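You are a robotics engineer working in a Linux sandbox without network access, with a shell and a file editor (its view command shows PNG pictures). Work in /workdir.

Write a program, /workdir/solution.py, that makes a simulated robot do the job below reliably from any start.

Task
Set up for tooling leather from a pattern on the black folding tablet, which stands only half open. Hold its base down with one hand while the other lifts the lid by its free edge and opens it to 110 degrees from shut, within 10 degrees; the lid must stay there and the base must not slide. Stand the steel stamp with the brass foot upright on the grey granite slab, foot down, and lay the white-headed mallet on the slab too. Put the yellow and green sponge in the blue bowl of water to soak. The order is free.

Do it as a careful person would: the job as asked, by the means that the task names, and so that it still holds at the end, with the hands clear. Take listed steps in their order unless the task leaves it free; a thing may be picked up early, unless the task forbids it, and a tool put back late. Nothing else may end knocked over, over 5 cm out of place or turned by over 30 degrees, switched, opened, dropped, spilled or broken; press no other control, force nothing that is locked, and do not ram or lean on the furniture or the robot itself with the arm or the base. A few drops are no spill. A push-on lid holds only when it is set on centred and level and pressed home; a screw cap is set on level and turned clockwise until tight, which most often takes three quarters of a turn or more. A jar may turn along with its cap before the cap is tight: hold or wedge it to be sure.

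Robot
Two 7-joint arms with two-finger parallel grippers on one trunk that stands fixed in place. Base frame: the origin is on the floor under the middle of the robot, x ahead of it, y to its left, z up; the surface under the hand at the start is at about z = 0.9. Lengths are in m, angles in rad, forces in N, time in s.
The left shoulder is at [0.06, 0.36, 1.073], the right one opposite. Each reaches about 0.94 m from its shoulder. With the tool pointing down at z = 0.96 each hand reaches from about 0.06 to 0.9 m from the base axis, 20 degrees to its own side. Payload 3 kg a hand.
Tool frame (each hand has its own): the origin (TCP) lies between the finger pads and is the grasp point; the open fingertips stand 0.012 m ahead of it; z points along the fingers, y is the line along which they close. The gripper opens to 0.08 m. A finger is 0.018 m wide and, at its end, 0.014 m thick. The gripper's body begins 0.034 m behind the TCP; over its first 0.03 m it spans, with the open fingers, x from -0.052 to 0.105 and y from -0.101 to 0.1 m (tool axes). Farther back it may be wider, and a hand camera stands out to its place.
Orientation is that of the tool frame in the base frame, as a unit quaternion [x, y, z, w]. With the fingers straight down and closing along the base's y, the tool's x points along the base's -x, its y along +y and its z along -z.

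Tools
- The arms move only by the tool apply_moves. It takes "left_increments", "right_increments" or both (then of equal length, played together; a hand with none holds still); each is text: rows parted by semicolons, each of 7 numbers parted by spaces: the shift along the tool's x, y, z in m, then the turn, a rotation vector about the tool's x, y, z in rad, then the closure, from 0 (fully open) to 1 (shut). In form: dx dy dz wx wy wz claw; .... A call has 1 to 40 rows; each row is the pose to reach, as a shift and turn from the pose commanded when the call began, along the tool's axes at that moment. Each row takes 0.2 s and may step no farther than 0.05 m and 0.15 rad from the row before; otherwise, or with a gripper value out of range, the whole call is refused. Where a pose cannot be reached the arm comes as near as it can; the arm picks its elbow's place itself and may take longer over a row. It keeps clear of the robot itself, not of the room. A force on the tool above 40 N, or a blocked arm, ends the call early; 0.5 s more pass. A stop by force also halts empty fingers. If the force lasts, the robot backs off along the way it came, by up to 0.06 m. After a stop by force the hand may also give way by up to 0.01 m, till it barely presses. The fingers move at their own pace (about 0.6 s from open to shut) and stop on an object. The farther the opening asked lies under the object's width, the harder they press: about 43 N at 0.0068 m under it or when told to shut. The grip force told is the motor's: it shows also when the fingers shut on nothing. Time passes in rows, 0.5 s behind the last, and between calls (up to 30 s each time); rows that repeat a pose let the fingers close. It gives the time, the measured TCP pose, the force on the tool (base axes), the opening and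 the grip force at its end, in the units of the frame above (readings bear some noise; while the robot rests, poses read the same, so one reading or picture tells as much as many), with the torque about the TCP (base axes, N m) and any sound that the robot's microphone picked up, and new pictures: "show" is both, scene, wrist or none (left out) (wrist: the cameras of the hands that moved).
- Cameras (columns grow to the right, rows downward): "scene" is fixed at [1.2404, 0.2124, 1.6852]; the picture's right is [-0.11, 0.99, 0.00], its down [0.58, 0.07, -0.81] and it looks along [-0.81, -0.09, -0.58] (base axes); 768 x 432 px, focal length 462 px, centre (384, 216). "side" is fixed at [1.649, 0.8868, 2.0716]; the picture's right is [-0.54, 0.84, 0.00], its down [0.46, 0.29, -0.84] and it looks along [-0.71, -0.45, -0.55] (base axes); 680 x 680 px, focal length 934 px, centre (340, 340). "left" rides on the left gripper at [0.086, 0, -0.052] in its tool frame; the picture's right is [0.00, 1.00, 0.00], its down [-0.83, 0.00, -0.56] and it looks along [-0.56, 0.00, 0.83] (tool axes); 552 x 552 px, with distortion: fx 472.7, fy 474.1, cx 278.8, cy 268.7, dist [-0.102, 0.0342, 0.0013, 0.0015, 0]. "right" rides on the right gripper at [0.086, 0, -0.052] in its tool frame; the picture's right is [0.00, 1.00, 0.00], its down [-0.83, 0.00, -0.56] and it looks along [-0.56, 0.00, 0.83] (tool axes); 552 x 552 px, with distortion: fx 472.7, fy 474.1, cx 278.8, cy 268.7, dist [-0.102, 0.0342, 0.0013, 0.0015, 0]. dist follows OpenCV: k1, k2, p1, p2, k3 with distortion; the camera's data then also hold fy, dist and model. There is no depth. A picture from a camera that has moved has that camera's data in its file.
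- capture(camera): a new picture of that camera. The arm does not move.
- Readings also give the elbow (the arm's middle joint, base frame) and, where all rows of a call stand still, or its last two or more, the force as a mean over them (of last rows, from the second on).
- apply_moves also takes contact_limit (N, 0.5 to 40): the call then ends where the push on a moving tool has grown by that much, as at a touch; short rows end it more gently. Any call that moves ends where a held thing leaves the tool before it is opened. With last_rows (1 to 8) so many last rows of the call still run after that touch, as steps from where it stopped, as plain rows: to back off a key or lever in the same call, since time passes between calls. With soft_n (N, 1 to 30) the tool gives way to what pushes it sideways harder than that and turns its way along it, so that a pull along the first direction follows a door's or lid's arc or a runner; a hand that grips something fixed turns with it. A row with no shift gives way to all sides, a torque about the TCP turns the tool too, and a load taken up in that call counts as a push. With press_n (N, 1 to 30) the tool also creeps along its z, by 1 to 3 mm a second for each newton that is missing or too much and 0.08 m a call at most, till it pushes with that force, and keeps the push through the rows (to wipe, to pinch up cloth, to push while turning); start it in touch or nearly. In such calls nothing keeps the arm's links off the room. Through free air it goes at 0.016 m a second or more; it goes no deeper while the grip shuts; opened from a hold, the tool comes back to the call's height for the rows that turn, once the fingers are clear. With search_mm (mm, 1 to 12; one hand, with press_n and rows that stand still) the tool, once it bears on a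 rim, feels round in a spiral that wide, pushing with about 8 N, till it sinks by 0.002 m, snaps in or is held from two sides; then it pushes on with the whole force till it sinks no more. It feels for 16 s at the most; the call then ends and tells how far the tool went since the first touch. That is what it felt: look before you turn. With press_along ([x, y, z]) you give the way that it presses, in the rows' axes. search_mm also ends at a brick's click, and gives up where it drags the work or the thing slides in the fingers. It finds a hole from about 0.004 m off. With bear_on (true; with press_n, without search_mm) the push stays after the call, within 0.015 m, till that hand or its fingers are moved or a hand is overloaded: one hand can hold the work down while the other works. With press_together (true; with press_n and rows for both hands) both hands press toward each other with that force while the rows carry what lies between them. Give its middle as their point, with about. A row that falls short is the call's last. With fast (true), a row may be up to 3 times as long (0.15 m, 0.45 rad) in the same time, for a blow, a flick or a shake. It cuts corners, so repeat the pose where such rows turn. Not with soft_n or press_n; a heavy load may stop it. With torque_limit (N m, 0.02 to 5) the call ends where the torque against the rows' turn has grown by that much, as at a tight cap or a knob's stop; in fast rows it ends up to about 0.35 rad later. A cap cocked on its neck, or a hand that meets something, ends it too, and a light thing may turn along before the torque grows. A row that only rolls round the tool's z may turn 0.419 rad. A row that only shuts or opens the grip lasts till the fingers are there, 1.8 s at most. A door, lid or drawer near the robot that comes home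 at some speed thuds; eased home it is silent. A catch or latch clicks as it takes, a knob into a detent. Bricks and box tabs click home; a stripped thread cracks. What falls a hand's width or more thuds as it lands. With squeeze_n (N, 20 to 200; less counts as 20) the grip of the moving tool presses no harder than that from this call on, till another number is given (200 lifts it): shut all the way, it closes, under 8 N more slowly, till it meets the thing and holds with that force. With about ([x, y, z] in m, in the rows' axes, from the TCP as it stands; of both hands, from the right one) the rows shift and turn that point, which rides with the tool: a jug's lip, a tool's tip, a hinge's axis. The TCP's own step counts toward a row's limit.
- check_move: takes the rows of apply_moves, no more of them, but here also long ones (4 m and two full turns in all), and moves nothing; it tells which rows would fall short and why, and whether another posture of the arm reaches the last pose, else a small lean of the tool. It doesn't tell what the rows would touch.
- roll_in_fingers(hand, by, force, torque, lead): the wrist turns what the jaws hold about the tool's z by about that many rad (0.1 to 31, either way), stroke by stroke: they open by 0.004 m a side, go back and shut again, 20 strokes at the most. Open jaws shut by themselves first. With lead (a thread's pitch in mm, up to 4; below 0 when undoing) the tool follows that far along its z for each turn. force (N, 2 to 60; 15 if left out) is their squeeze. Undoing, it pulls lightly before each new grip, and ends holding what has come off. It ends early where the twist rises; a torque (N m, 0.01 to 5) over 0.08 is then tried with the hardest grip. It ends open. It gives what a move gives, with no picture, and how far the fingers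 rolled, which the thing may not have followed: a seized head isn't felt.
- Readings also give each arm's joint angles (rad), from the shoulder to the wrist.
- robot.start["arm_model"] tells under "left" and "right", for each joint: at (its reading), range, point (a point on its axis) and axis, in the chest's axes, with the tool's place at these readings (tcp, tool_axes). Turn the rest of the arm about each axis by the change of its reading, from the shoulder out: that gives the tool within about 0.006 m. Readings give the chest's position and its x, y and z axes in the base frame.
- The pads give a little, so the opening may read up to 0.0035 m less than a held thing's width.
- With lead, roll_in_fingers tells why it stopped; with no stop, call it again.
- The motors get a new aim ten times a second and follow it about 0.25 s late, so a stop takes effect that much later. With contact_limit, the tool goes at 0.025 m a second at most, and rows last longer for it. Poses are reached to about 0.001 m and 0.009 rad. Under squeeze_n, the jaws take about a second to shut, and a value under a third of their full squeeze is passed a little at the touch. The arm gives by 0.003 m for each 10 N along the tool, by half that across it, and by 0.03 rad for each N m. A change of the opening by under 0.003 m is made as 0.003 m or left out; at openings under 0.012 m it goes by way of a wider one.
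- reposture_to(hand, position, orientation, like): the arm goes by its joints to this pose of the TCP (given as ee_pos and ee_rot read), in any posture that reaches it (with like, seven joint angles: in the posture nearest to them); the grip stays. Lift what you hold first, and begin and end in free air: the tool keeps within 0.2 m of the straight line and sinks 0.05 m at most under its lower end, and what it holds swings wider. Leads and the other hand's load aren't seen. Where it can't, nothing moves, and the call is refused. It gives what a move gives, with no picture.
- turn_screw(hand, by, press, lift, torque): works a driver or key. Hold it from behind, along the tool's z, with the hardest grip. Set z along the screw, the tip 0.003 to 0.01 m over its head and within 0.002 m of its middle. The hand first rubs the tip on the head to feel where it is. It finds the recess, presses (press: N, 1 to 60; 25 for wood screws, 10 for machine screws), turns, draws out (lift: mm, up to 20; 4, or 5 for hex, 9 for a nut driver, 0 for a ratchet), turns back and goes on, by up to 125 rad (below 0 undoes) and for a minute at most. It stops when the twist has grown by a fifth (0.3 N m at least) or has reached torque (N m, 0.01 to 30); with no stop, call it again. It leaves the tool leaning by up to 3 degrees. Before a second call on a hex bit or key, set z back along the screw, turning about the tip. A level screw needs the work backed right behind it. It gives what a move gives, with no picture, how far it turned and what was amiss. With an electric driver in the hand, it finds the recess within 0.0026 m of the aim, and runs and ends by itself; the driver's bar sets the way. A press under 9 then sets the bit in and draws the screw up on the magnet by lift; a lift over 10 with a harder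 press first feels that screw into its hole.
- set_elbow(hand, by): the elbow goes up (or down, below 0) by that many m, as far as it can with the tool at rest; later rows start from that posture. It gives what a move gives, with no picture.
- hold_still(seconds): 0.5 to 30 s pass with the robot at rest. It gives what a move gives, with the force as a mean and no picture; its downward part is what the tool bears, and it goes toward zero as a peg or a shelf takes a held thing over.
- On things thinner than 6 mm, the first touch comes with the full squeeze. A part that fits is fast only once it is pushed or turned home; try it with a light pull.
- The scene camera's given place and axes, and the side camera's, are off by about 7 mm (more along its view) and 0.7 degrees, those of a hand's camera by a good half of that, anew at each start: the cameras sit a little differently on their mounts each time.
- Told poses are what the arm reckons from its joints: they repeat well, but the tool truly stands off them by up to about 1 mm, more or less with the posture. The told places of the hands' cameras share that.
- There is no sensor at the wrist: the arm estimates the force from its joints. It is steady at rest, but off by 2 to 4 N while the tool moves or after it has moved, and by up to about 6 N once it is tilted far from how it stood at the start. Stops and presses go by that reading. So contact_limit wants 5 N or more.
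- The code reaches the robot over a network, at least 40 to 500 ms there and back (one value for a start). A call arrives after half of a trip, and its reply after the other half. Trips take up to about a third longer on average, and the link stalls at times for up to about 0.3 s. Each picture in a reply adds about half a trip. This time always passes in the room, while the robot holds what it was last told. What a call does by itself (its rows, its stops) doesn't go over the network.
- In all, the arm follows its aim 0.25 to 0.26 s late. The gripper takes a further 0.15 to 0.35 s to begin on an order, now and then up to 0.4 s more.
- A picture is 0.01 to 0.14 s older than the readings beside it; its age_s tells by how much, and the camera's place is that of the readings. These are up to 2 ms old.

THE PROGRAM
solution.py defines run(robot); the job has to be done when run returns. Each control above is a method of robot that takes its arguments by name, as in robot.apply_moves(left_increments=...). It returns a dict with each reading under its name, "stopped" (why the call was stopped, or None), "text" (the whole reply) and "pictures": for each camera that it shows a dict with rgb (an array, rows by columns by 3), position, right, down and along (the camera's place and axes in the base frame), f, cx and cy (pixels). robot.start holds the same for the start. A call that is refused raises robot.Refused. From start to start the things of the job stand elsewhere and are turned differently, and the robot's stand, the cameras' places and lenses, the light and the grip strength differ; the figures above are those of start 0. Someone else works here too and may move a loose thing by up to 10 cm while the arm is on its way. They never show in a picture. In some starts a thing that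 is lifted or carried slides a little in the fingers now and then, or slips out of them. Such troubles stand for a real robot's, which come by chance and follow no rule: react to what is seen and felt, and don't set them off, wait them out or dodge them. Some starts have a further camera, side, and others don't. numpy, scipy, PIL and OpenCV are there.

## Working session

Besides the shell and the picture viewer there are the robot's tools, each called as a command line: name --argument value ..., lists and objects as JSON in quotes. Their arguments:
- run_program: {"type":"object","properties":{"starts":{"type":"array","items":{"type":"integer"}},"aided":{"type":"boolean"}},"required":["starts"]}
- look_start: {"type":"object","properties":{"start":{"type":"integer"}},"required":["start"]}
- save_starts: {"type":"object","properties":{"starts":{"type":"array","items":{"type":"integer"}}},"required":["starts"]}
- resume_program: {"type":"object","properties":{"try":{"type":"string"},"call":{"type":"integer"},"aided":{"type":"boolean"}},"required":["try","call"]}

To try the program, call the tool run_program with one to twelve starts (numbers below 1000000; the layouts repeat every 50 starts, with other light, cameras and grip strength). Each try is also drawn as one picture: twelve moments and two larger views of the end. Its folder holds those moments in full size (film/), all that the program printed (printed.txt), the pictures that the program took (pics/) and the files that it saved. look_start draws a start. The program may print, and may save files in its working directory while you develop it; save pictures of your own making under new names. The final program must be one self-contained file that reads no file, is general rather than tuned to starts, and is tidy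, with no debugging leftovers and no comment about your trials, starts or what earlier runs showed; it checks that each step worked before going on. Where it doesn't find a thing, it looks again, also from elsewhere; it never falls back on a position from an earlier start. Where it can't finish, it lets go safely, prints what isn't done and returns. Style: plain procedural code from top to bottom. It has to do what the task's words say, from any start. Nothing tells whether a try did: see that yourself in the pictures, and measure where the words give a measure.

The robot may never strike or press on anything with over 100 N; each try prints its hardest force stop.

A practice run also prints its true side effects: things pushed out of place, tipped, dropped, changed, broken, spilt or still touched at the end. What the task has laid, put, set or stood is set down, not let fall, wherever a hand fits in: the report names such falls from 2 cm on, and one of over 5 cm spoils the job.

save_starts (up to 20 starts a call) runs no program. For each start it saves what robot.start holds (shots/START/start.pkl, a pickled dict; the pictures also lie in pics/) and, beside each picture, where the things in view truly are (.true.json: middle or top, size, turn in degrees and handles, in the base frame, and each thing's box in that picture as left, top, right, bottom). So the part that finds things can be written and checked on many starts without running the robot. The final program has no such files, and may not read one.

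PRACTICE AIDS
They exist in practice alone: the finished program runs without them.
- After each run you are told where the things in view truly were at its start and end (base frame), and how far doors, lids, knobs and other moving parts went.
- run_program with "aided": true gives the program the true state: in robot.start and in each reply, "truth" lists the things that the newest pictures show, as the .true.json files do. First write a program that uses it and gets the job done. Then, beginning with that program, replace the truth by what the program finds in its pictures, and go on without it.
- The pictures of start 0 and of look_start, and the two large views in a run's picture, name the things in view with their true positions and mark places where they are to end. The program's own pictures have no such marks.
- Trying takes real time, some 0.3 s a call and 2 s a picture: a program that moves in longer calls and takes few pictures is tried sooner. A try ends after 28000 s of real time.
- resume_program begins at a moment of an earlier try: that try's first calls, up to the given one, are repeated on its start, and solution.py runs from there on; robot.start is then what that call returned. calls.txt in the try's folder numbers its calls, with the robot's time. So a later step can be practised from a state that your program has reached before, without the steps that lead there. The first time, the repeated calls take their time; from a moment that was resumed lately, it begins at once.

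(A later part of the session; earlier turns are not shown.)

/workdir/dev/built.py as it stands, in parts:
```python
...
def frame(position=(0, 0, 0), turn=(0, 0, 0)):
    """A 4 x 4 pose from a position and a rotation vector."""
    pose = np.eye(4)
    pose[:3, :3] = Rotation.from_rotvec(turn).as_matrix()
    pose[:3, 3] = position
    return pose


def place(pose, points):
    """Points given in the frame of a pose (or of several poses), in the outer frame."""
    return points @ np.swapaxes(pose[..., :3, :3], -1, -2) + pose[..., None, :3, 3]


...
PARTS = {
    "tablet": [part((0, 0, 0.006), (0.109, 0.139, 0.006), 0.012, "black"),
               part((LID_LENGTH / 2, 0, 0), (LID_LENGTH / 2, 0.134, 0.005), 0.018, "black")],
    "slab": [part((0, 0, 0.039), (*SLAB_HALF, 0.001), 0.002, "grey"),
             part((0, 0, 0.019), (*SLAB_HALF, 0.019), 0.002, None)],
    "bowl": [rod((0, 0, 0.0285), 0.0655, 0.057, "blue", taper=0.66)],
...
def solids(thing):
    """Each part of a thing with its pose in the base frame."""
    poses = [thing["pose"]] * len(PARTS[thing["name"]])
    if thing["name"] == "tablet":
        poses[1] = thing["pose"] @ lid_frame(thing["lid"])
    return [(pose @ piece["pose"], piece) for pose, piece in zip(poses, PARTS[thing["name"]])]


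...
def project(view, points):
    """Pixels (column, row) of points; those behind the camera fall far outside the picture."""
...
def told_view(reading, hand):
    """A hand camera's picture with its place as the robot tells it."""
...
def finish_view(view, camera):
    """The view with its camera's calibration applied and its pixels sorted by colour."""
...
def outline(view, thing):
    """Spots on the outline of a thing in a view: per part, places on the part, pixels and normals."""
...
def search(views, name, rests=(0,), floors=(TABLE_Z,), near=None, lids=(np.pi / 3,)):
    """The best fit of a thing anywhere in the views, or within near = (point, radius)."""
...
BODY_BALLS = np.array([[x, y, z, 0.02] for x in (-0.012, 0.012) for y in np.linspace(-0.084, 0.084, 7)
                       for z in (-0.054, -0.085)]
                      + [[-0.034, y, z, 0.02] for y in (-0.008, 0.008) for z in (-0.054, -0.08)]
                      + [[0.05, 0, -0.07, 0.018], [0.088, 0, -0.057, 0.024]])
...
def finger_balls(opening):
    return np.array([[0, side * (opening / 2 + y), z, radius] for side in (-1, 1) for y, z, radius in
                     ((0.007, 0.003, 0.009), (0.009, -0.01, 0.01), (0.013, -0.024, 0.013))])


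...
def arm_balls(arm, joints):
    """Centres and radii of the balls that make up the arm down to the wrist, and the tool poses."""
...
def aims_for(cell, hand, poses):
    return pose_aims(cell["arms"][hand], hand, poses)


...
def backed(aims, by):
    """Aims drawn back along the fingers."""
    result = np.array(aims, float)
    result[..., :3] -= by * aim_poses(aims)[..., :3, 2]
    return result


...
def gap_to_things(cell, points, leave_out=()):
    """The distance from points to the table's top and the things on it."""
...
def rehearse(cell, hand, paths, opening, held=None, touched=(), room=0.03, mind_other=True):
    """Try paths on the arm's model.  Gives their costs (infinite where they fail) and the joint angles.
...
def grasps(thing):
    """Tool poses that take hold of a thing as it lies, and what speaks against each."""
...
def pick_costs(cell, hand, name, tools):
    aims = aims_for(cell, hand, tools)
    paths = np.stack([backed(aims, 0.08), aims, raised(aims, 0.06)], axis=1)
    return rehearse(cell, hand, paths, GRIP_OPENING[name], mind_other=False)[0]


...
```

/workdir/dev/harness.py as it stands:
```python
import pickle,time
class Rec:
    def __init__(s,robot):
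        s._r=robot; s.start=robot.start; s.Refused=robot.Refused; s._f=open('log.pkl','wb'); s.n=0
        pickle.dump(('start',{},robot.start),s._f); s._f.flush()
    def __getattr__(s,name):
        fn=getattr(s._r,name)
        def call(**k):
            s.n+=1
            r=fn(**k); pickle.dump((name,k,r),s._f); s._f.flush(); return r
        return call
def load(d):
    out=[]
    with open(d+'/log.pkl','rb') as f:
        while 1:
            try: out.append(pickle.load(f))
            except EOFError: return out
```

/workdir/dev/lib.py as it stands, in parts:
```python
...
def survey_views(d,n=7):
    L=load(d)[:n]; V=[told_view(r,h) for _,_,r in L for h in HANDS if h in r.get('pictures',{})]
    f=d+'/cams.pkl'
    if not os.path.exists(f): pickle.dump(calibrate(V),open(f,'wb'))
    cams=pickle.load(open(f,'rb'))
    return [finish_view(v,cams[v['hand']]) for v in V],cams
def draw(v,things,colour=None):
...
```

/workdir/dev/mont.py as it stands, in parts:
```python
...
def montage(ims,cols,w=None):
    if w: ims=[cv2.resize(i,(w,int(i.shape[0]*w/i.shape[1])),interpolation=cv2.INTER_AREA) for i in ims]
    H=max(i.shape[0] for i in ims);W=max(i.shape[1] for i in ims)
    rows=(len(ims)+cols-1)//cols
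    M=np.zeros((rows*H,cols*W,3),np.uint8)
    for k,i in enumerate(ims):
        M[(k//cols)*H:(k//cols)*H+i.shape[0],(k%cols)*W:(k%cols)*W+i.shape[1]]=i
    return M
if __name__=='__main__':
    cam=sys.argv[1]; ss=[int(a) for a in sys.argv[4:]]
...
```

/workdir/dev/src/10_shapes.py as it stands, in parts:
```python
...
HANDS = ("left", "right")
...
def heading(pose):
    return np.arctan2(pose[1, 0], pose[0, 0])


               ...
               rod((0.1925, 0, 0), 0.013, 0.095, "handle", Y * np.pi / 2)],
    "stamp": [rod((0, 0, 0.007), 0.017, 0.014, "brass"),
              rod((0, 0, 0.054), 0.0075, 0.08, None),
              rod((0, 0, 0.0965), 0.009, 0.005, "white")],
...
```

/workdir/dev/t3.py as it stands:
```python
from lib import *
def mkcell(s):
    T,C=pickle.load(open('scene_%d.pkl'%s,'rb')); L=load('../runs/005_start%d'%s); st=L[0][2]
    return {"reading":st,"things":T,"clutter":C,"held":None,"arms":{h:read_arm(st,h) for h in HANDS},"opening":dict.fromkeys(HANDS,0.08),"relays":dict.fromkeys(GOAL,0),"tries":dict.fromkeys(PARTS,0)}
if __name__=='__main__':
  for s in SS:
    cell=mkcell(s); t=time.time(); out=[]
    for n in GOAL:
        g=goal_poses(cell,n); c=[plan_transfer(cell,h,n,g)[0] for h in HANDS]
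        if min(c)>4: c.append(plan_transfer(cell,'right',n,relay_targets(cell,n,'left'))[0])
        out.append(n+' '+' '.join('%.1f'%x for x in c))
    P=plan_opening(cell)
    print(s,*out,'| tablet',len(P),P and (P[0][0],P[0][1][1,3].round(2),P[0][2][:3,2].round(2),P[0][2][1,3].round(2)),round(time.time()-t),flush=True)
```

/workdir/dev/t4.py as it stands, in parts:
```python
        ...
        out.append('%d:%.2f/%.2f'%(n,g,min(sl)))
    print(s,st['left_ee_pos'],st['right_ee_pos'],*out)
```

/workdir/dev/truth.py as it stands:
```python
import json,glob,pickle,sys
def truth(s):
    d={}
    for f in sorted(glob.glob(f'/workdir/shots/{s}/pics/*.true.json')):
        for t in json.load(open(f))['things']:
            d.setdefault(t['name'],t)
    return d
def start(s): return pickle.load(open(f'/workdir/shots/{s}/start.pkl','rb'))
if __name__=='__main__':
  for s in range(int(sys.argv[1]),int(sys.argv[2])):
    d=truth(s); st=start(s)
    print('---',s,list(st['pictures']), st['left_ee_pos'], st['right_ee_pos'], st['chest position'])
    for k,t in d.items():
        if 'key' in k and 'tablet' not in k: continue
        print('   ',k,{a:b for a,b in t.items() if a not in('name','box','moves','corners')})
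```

View /workdir/runs/006_start0/film.png

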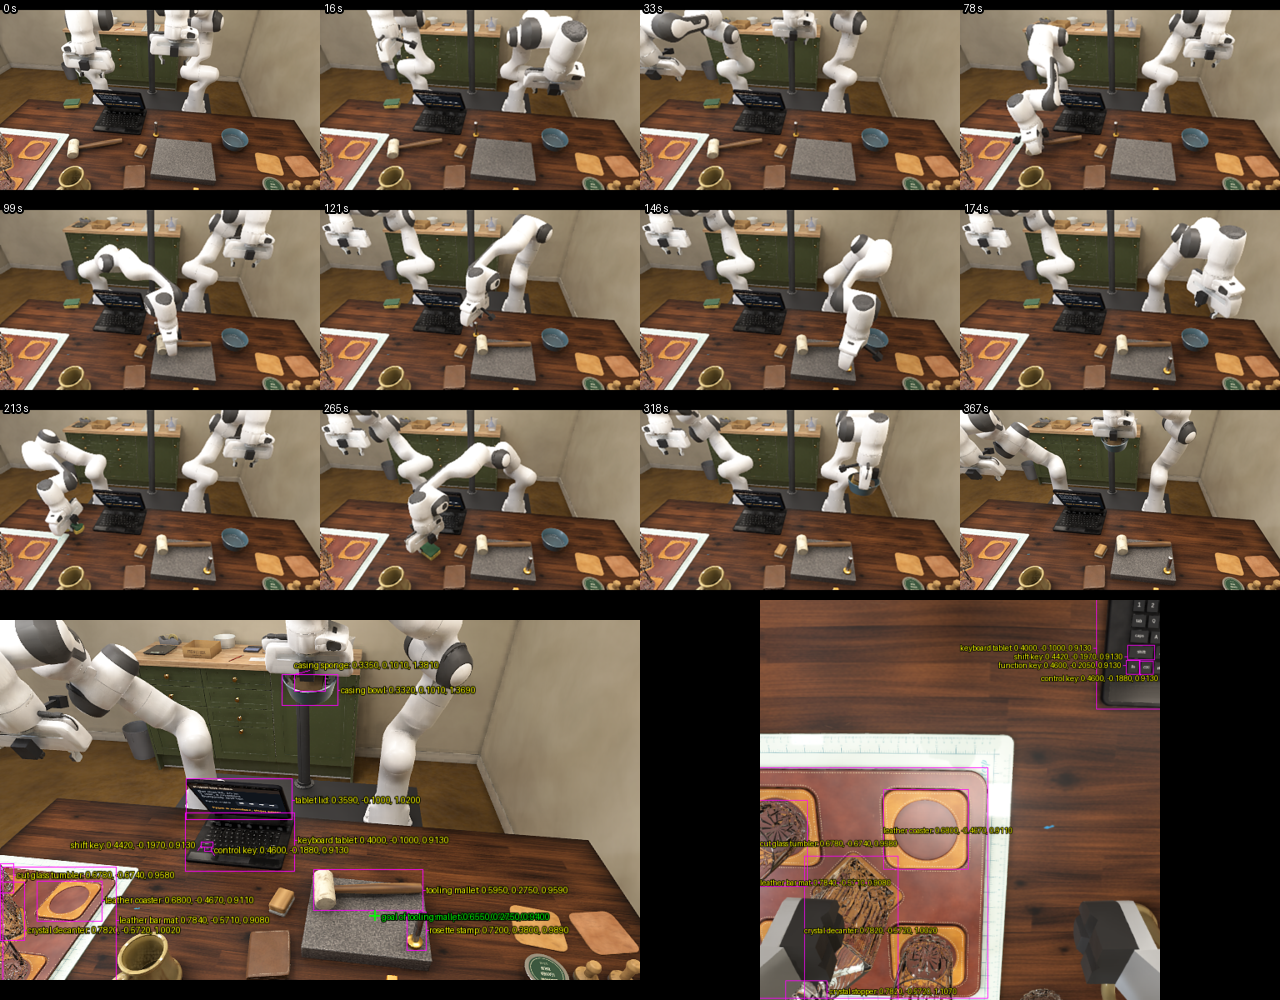

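```bash
cd /workdir; cut -c1-190 runs/006_start0/trace.txt | sed -n '150,205p'; grep -n -A22 "transfer.*mallet" runs/006_start2/trace.txt | cut -c1-190 | head -70; ls runs/006_start0/pics | head -80 | tr '\n' ' '
```

```text
      <follow #127 None right pos [0.6294, -0.2087, 1.2499] F [-0.7, 0.6, 0.1] w 0.0723 
    <travel #127 None  
    <search #129 <sponge 1.00 P[0.639, -0.0891, 0.916][0.0, 0.0, 59.7]>  
  <find_again #129 None  
<transfer #129 None  cpu 7.4
<is_done #129 False  
>transfer #129 t=246.0  sponge
  <choose_transfer #129 [left,P[0.0, 0.0, 0.008][0.0, 180.0, 0.0],False]  
  >travel #129 t=246.0  right [0.38, -0.52, 1.3, 0.0, 0.0, -0.0]
    <follow #130 None right pos [0.3816, -0.5217, 1.3009] F [-2.0, 1.6, 1.7] w 0.0723 
  <travel #130 None  
  >pick #130 t=251.6  left sponge P[0.0, 0.0, 0.008][0.0, 180.0, 0.0]
    >travel #130 t=251.6  left [0.639, -0.089, 1.004, 0.0, -0.0, 1.043]
      <follow #132 None left pos [0.6389, -0.0896, 1.0046] F [0.6, 0.4, -0.9] w 0.08 
    <travel #132 None  
      <refine #134 <sponge 0.98 P[0.6387, -0.0914, 0.916][0.0, 0.0, 59.6]>  
    <confirm #134 True  
    <follow #135 None left pos [0.6395, -0.0926, 0.9628] F [-0.3, 1.1, 0.3] w 0.08 
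      <refine #137 <sponge 0.88 P[0.6389, -0.0917, 0.916][0.0, 0.0, 59.5]>  
    <confirm #137 True  
    <follow #138 None left pos [0.6386, -0.0913, 0.9241] F [0.0, 0.1, 0.8] w 0.08 
    <set_opening #139 0.0267 left pos [0.6388, -0.0913, 0.9245] F [-0.3, 0.5, 3.0] w 0.0267 
  <pick #140 True  
  <follow #141 None left pos [0.6382, -0.0918, 0.9491] F [1.0, 0.0, -1.4] w 0.0242 
  >look_in_hand #141 t=275.1 
    <refine #143 <sponge 0.43 P[0.6384, -0.0904, 0.9335][0.2, -1.3, 59.7]>  
  <look_in_hand #143   
  >carry #143 t=276.2  [A(12, 4, 4),A(12,)] 0.0750
    <follow #146 None left pos [0.5121, 0.5333, 1.062] F [2.1, -0.5, 1.0] w 0.0242 
  <carry #146 P[0.513, 0.5345, 0.924][0.0, 0.0, 57.6]  cpu 2.5
  >look_in_hand #146 t=289.9 
    <refine #148 <sponge 0.48 P[0.5122, 0.5348, 1.0463][-0.2, 0.1, 57.9]>  
  <look_in_hand #148   
    <refine #148 <bowl 1.00 P[0.5119, 0.5332, 0.9][0.0, 0.0, -2.2]>  
  <confirm #148 True  
  <follow #149 None left pos [0.5125, 0.5316, 1.0622] F [2.3, 0.1, 0.9] w 0.0242 
  >set_down #149 t=292.1  P[0.5119, 0.5332, 0.924][0.0, 0.0, 57.6] 0.0120
    <follow #150 None left pos [0.5116, 0.5317, 0.9519] F [0.5, 0.7, 1.4] w 0.0241 
    <feel_down #151 False left pos [0.5122, 0.5319, 0.9296] F [0.5, 0.4, 5.2] w 0.0243 
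    >let_go #151 t=298.8 
      <set_opening #152 0.0670 left pos [0.5125, 0.5319, 0.9291] F [0.4, 0.0, -0.7] w 0.067 
      <follow #154 None left pos [0.5117, 0.532, 0.9872] F [0.9, 0.9, -4.5] w 0.067 
    <let_go #154 None  
  <set_down #154 None  
    <refine #156 <sponge 0.01 P[0.5112, 0.533, 0.9138][0.2, -0.0, 57.5]>  
  <confirm #156 False  
  >find_again #156 t=309.5  sponge left
    >travel #156 t=309.5  left [0.4, 0.491, 1.25, 0.0, 0.0, 0.367]
      <follow #157 None left pos [0.4012, 0.4912, 1.2506] F [1.3, 0.9, -4.4] w 0.067 
    <travel #157 None  
    >travel #159 t=314.1  left [0.494, 0.415, 1.25, 0.0, 0.0, 1.414]
      <follow #160 None left pos [0.4939, 0.4151, 1.2497] F [-0.4, 0.7, -3.0] w 0.067 
    <travel #160 None  
    >travel #162 t=318.7  left [0.419, 0.609, 1.25, 0.0, 0.0, -0.68]
      <follow #164 None left pos [0.4194, 0.6091, 1.2502] F [1.7, 0.0, -3.5] w 0.067 
    <travel #164 None  
10:>transfer #30 t=36.4  mallet
11-  <choose_transfer #30 [left,P[0.0429, 0.0, 0.002][167.8, -1.9, -8.7],False]  
12-  >travel #30 t=36.4  right [0.38, -0.52, 1.3, 0.0, 0.0, -0.0]
13-    <follow #31 None right pos [0.38, -0.5193, 1.3004] F [-1.8, 2.5, -1.6] w 0.0799 
14-  <travel #31 None  
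15-  >pick #31 t=58.7  left mallet P[0.0429, 0.0, 0.002][167.8, -1.9, -8.7]
16-    >travel #31 t=58.7  left [0.62, -0.195, 1.002, -0.184, -0.185, -1.718]
17-      <follow #32 None left pos [0.6202, -0.1964, 1.0017] F [-0.3, 1.7, -1.0] w 0.05 
18-    <travel #32 None  
19-      <refine #34 <mallet 0.52 P[0.6307, -0.2495, 0.925][-2.2, 2.5, 82.1]>  
20-    <confirm #34 False  
21-    <follow #35 None left pos [0.6131, -0.1885, 1.0399] F [-2.5, 0.6, -0.7] w 0.05 
22-  <pick #35 False  
23-  >find_again #35 t=66.7  mallet left
24-    >travel #35 t=66.7  left [0.502, -0.116, 1.25, 0.0, 0.0, -0.822]
25-      <follow #36 None left pos [0.501, -0.1152, 1.2511] F [-2.6, -0.6, 0.4] w 0.05 
26-    <travel #36 None  
27-    >travel #38 t=71.0  left [0.435, -0.17, 1.25, 0.0, 0.0, 0.225]
28-      <follow #39 None left pos [0.4358, -0.1701, 1.2501] F [0.0, 0.6, 0.2] w 0.05 
29-    <travel #39 None  
30-    >travel #41 t=75.7  left [0.561, -0.053, 1.25, 0.0, 0.0, -1.869]
31-      <follow #43 None left pos [0.5616, -0.0523, 1.2502] F [-2.0, -0.8, -0.7] w 0.05 
32-    <travel #43 None  
--
37:>transfer #45 t=83.0  mallet
38-  <choose_transfer #45 [left,P[0.0429, -0.0, 0.002][167.8, -1.9, -8.7],False]  
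39-  >pick #45 t=83.0  left mallet P[0.0429, -0.0, 0.002][167.8, -1.9, -8.7]
40-    >travel #45 t=83.0  left [0.621, -0.194, 1.002, -0.184, -0.186, -1.716]
41-      <follow #46 None left pos [0.6206, -0.1939, 1.0022] F [-1.9, -1.3, 0.5] w 0.05 
42-    <travel #46 None  
43-      <refine #48 <mallet 0.51 P[0.6309, -0.2499, 0.925][-2.2, 2.5, 82.1]>  
44-    <confirm #48 False  
45-    <follow #49 None left pos [0.6131, -0.1865, 1.0416] F [-0.1, 0.4, -0.6] w 0.05 
46-  <pick #49 False  
47-  >find_again #49 t=91.6  mallet left
48-    >travel #49 t=91.6  left [0.503, -0.115, 1.25, 0.0, 0.0, -0.82]
49-      <follow #50 None left pos [0.5032, -0.1155, 1.2494] F [-0.6, 2.4, 0.3] w 0.05 
50-    <travel #50 None  
51-    >travel #52 t=95.9  left [0.436, -0.169, 1.25, 0.0, 0.0, 0.227]
52-      <follow #53 None left pos [0.4358, -0.1692, 1.2506] F [-1.9, 0.4, 1.2] w 0.05 
53-    <travel #53 None  
54-    >travel #55 t=100.6  left [0.562, -0.052, 1.25, 0.0, 0.0, -1.867]
55-      <follow #57 None left pos [0.5619, -0.0513, 1.2508] F [-1.9, -1.4, 0.1] w 0.05 
56-    <travel #57 None  
57-    <search #59 <mallet 0.90 P[0.6297, -0.2512, 0.925][-2.2, 2.5, 82.6]>  cpu 2.4
58-  <find_again #59 None  cpu 2.8
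59-<transfer #59 None  cpu 3.4
--
61:>transfer #59 t=107.9  mallet
62-  <choose_transfer #59 [left,P[0.0429, 0.0, 0.002][167.8, -1.9, -8.7],False]  
63-  >pick #59 t=107.9  left mallet P[0.0429, 0.0, 0.002][167.8, -1.9, -8.7]
64-    >travel #59 t=107.9  left [0.621, -0.194, 1.002, -0.183, -0.186, -1.715]
65-      <follow #60 None left pos [0.6208, -0.1941, 1.0015] F [-1.5, 1.7, -1.3] w 0.05 
66-    <travel #60 None  
67-      <refine #62 <mallet 0.51 P[0.6305, -0.2497, 0.925][-2.2, 2.5, 82.0]>  
68-    <confirm #62 False  
69-    <follow #63 None left pos [0.613, -0.1862, 1.0401] F [-1.0, 0.7, 0.7] w 0.05 
70-  <pick #63 False  
71-  >find_again #63 t=116.3  mallet left
72-    >travel #63 t=116.3  left [0.503, -0.115, 1.25, 0.0, 0.0, -0.82]
73-      <follow #64 None left pos [0.5035, -0.1139, 1.25] F [-1.8, -0.4, 0.3] w 0.05 
74-    <travel #64 None  
75-    >travel #66 t=120.6  left [0.436, -0.169, 1.25, 0.0, 0.0, 0.227]
76-      <follow #67 None left pos [0.4353, -0.1698, 1.2506] F [-3.1, 1.5, 1.9] w 0.05 
77-    <travel #67 None  
78-    >travel #69 t=125.3  left [0.562, -0.052, 1.25, 0.0, 0.0, -1.868]
79-      <follow #71 None left pos [0.5615, -0.0511, 1.2498] F [-1.5, 0.8, -0.5] w 0.05 
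80-    <travel #71 None  
81-    <search #73 <mallet 0.90 P[0.6299, -0.2512, 0.925][-2.2, 2.5, 82.6]>  cpu 2.8
82-  <find_again #73 None  cpu 3.2
000_left.json 000_left.png 000_right.json 000_right.png 000_scene.json 000_scene.png 000_side.json 000_side.png 003_left.json 003_left.png 005_right.json 005_right.png 009_left.json 009_left.png 012_right.json 012_right.png 015_left.json 015_left.png 018_right.json 018_right.png 022_left.json 022_left.png 024_right.json 024_right.png 028_left.json 028_left.png 030_right.json 030_right.png 034_left.json 034_left.png 036_right.json 036_right.png 042_right.json 042_right.png 045_right.json 045_right.png 053_right.json 053_right.png 058_right.json 058_right.png 068_right.json 068_right.png 076_left.json 076_left.png 080_left.json 080_left.png 087_left.json 087_left.png 092_left.json 092_left.png 102_left.json 102_left.png 107_left.json 107_left.png 110_left.json 110_left.png 115_left.json 115_left.png 121_right.json 121_right.png 124_right.json 124_right.png 131_right.json 131_right.png 136_right.json 136_right.png 145_right.json 145_right.png 148_right.json 148_right.png 152_right.json 152_right.png 156_right.json 156_right.png 162_left.json 162_left.png 166_left.json 166_left.png 172_left.json 172_left.png 
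```

```bash
cd /workdir/dev; cat > show.py <<'EOF'
# show.py RUNDIR call [call...] : overlay the fits of the trace on the pictures taken at these calls (rgb + colour class)
from lib import *
import re,ast
def logview(L,cell,n):
    name,k,r=L[n]
    h=k['camera']; m=n-1
    while 'left_ee_pos' not in L[m][2]: m-=1
    return finish_view(told_view({**L[m][2],'pictures':r['pictures']},h),cell['cameras'][h])
def fits(d):
    out={}
    for l in open(d+'/trace.txt'):
        m=re.search(r'<(?:refine|search) #(\d+) <(\w+) ([-\d.]+) P(\[.*?\])(\[.*?\])(?: L([\d.]+))?>',l)
        if m:
            t={'name':m[2],'score':float(m[3]),'pose':frame(ast.literal_eval(m[4]),np.radians(ast.literal_eval(m[5])))}
            if m[6]: t['lid']=np.radians(float(m[6]))
            out.setdefault(int(m[1]),[]).append(t)
    return out
def rundir(a):
    r,s=a.split(':'); return '/workdir/runs/%03d_start%s'%(int(r),s)
if __name__=='__main__':
    ims=[]; args=sys.argv[1:]; col=False
    for a in args:
        if a=='-c': col=True; continue
        if ':' in a:
            d=rundir(a); L=load(d); cell=pickle.load(open(d+'/cell.pkl','rb')); F=fits(d); continue
        n=int(a); v=logview(L,cell,n); T=F.get(n) or F.get(n+2) or F.get(n+4) or []
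        im=draw(v,T); cv2.putText(im,'%s %s'%(a,' '.join('%.2f'%t['score'] for t in T)),(5,20),0,0.6,(0,255,255),2); ims.append(im)
        if col and T:
            cs=list(dict.fromkeys(p['colour'] for p in PARTS[T[0]['name']] if p['colour']))
            c=np.zeros_like(im)
            for i,x in enumerate(cs): c[...,[0,1][i%2]]=v['colours'][x]*255
            if len(cs)==1: c[...,1]=c[...,0]
            for t in T:
                for k,s,p,nn in outline(v,t):
                    for q in p: cv2.circle(c,tuple(np.round(q*8).astype(int)),10,(0,0,255),-1,cv2.LINE_AA,3)
            ims.append(c)
    cv2.imwrite('/workdir/dev/m.png',montage(ims,4 if len(ims)>6 or len(ims)==4 else 3,w=400 if len(ims)>6 or len(ims)==4 else 500))
EOF
cat mont.py; python show.py -c 6:0 43 70 82 107 119 156 6:2 34
```

```text
import sys,cv2,numpy as np
from truth import *
def montage(ims,cols,w=None):
    if w: ims=[cv2.resize(i,(w,int(i.shape[0]*w/i.shape[1])),interpolation=cv2.INTER_AREA) for i in ims]
    H=max(i.shape[0] for i in ims);W=max(i.shape[1] for i in ims)
    rows=(len(ims)+cols-1)//cols
    M=np.zeros((rows*H,cols*W,3),np.uint8)
    for k,i in enumerate(ims):
        M[(k//cols)*H:(k//cols)*H+i.shape[0],(k%cols)*W:(k%cols)*W+i.shape[1]]=i
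    return M
if __name__=='__main__':
    cam=sys.argv[1]; ss=[int(a) for a in sys.argv[4:]]
    ims=[]
    for s in ss:
        im=start(s)['pictures'][cam]['rgb'][:,:,::-1].copy()
        cv2.putText(im,str(s),(5,25),0,0.9,(0,255,255),2); ims.append(im)
    cv2.imwrite('m.png',montage(ims,int(sys.argv[2]),int(sys.argv[3])))
```

View /workdir/dev/m.png

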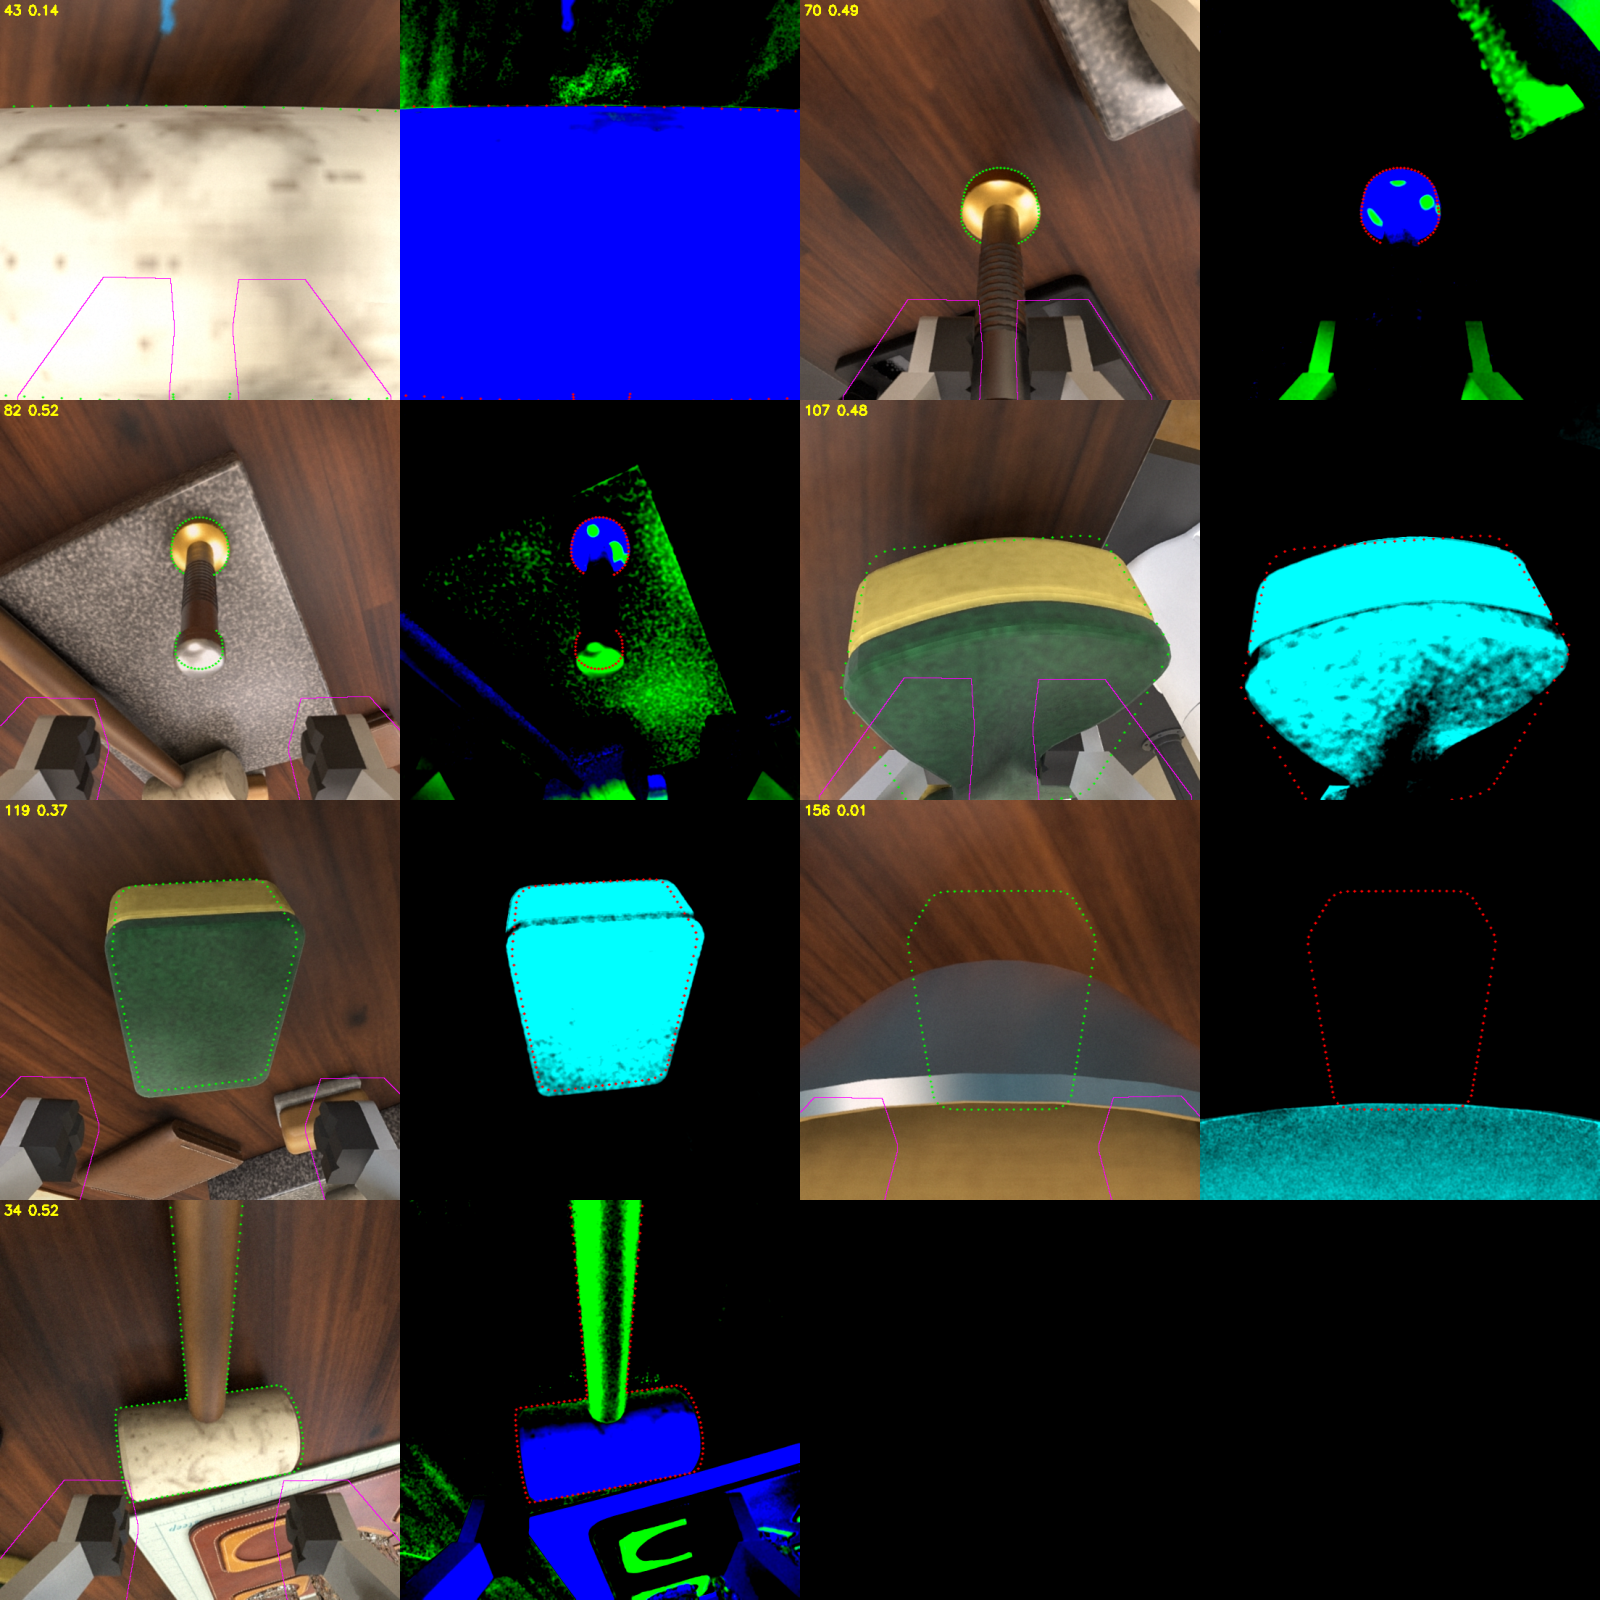

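```bash
cd /workdir/dev; cat > z1.py <<'EOF'
from show import *
d=rundir('6:0'); L=load(d); cell=pickle.load(open(d+'/cell.pkl','rb'))
ims=[]
for n,pos in ((61,(0.4985,0.1245,0.9)),(64,(0.4985,0.1245,0.9)),(70,(0.4993,0.1252,0.9248)),(84+2,(0.720,0.380,0.94))):
    v=logview(L,cell,n); t={'name':'stamp','pose':frame(pos)}
    c=project(v,np.array(pos)+Z*0.04).astype(int); h=130 if n<80 else 60
    im=cv2.resize((255*(v['rgb'][:,:,::-1]/255.)**0.7).astype(np.uint8),None,fx=4,fy=4,interpolation=cv2.INTER_CUBIC)
    for p,pc in solids(t):
        for q in project(v,place(p,pc['points'])): cv2.circle(im,tuple(np.round(q*4+1.5).astype(int)),2,(0,255,0),-1)
    im=cv2.copyMakeBorder(im,600,600,600,600,0)
    ims.append(cv2.resize(im[600+(c[1]-h)*4:600+(c[1]+h)*4,600+(c[0]-h//2)*4:600+(c[0]+h//2)*4],(400,800)))
cv2.imwrite('m.png',montage(ims,4))
EOF
python z1.py; grep -o '"goal[^}]*}' -r ../start0/pics/*.json | head; head -c 600 ../runs/006_start0/calls.txt; sed -n '149,153p' ../runs/006_start0/calls.txt | cut -c1-200
```

```text
1 2.5 s apply_moves
2 3.6 s hold_still
3 3.7 s capture
4 4.9 s hold_still
5 5.0 s capture
6 8.3 s apply_moves
7 9.4 s hold_still
8 9.6 s capture
9 10.8 s hold_still
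10 10.9 s capture
11 14.6 s apply_moves
12 15.7 s hold_still
13 15.8 s capture
14 17.0 s hold_still
15 17.1 s capture
16 20.9 s apply_moves
17 22.0 s hold_still
18 22.1 s capture
19 23.3 s hold_still
20 23.4 s capture
21 27.1 s apply_moves
22 28.2 s hold_still
23 28.4 s capture
24 29.6 s hold_still
25 29.7 s capture
26 33.4 s apply_moves
27 34.5 s hold_still
28 34.6 s capture
29 35.8 s hold_still
30 35.9 s capture
31 59.3 s apply_m149 292.1 s apply_moves
150 295.5 s apply_moves
151 298.8 s apply_moves
152 305.2 s apply_moves
153 306.3 s hold_still
```

View /workdir/dev/m.png

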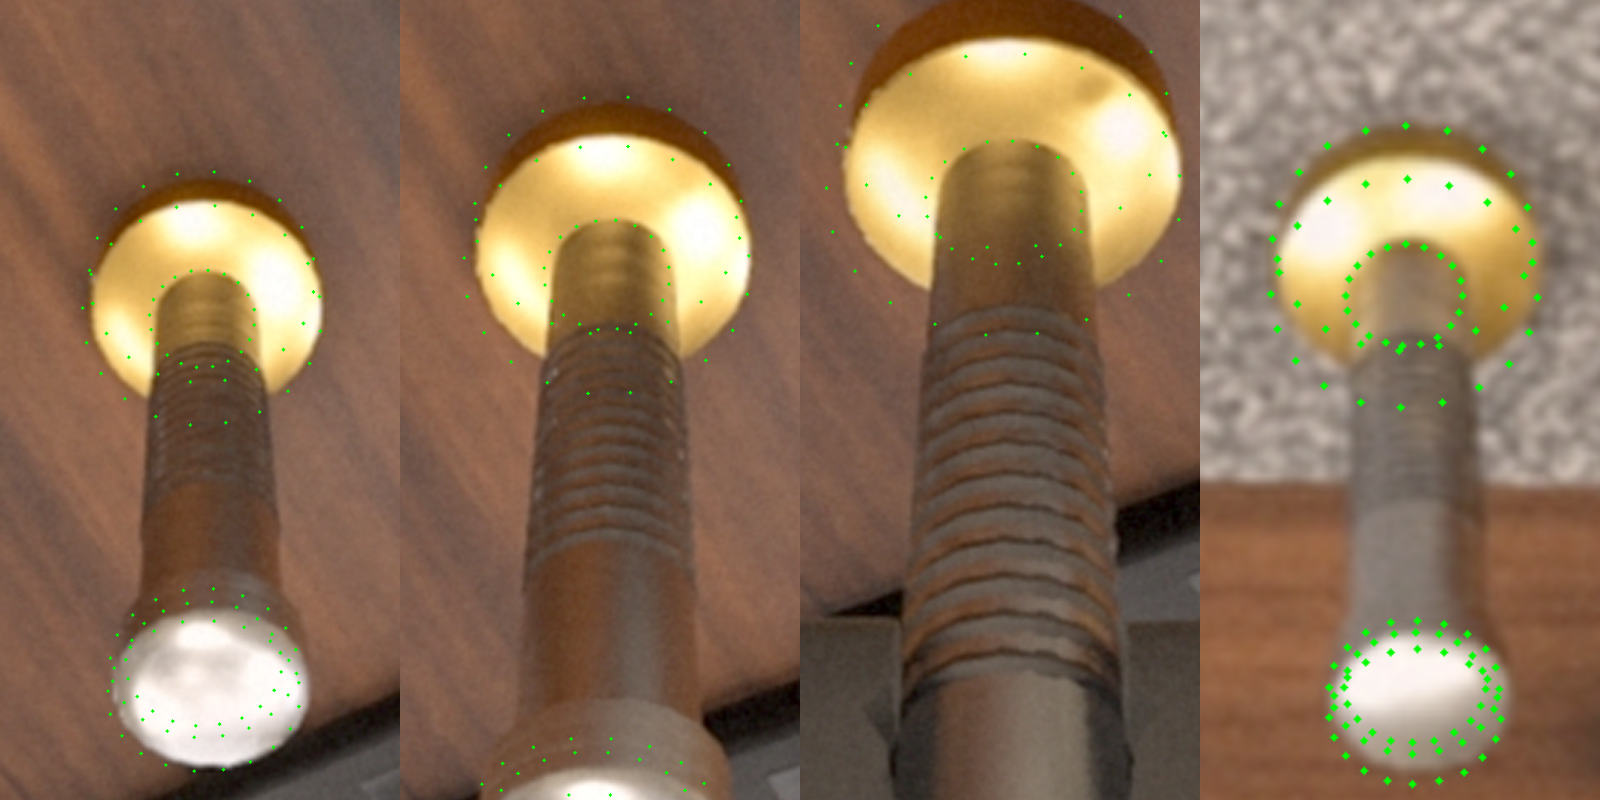

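```bash
cd /workdir/dev; sed -i 's/"stamp": \[rod((0, 0, 0.007), 0.017, 0.014, "brass"),/"stamp": [rod((0, 0, 0.005), 0.0163, 0.01, "brass"),/; s/rod((0, 0, 0.054), 0.0075, 0.08, None)/rod((0, 0, 0.052), 0.0075, 0.084, None)/' src/10_shapes.py
cat > z2.py <<'EOF'
from t3 import *
cell=mkcell(3)
for n,t in cell['things'].items(): print(n,t['pose'][:3,3],np.degrees(heading(t['pose'])))
tools,ex=grasps(cell['things']['mallet'])
for h in HANDS:
    c=pick_costs(cell,h,'mallet',tools); print(h,np.isfinite(c).sum(),np.sort(c)[:5])
    aims=aims_for(cell,h,tools); paths=np.stack([backed(aims,0.08),aims],1)
    cc,tr=rehearse(cell,h,paths,0.05,mind_other=False)
    arm=cell['arms'][h]
    for k in (7,22):
        q=tr[k,-1:]; links,r,tl=arm_balls(arm,q)
        print(k,aims[k],q,'links',(gap_to_things(cell,links)-r).round(3), 'body',(gap_to_things(cell,place(tl,BODY_BALLS[:,:3]))-BODY_BALLS[:,3]).min(), 'tips',(gap_to_things(cell,place(tl,finger_balls(.05)[:,:3]))-finger_balls(.05)[:,3]).min())
cv2.imwrite('m.png',montage([start(3)['pictures'][c]['rgb'][:,:,::-1] for c in ('side','right')],2))
EOF
python z2.py
```

```text
tablet [ 0.37   -0.1088  0.9   ] 86.73116381974059
slab [0.6536 0.275  0.9   ] 90.19625392397981
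bowl [0.3336 0.5315 0.9   ] 11.206577863471734
sponge [ 0.4039 -0.5873  0.916 ] 37.7637531831764
mallet [ 0.5874 -0.238   0.925 ] 88.57153765191906
stamp [0.3945 0.0462 0.9   ] -2.4944159406794637
left 0 [inf inf inf inf inf]
7 [ 0.5884 -0.1951  0.9247  0.     -0.      1.5459] [[ 0.6553  0.8833  0.2485  1.1236 -0.209   1.1583  2.4458]] links [[ 0.203  0.267  0.005  0.063  0.123  0.183  0.171 -0.009  0.009  0.194  0.012  0.066  0.047  0.059  0.074  0.095  0.011]] body -0.015342391449698688 tips 0.009026567649769899
22 [ 0.5884 -0.1951  0.9247  0.     -0.     -1.5957] [[ 0.5946  0.8997  0.3498  1.1187 -0.2958  1.1702 -0.6596]] links [[ 0.201  0.274  0.007  0.066  0.128  0.189  0.178 -0.012  0.008  0.191  0.015  0.07   0.047  0.059  0.074  0.06   0.071]] body -0.015342394050873353 tips 0.009026570731836473
right 0 [inf inf inf inf inf]
7 [ 0.5884 -0.1951  0.9247  0.     -0.      1.5459] [[ 0.24    0.2185  0.0629  2.1965 -0.0206  0.7272 -1.2292]] links [[0.245 0.319 0.104 0.153 0.206 0.262 0.305 0.088 0.18  0.246 0.013 0.073 0.047 0.059 0.074 0.095 0.011]] body -0.015342288446787571 tips 0.009026461769494608
22 [ 0.5884 -0.1951  0.9247  0.     -0.     -1.5957] [[-0.0474  0.2325  0.353   2.1952 -0.1196  0.7315  1.9815]] links [[0.251 0.33  0.112 0.162 0.217 0.274 0.316 0.092 0.187 0.258 0.019 0.081 0.047 0.059 0.074 0.06  0.071]] body -0.015342292178426902 tips 0.009026459343123941
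```

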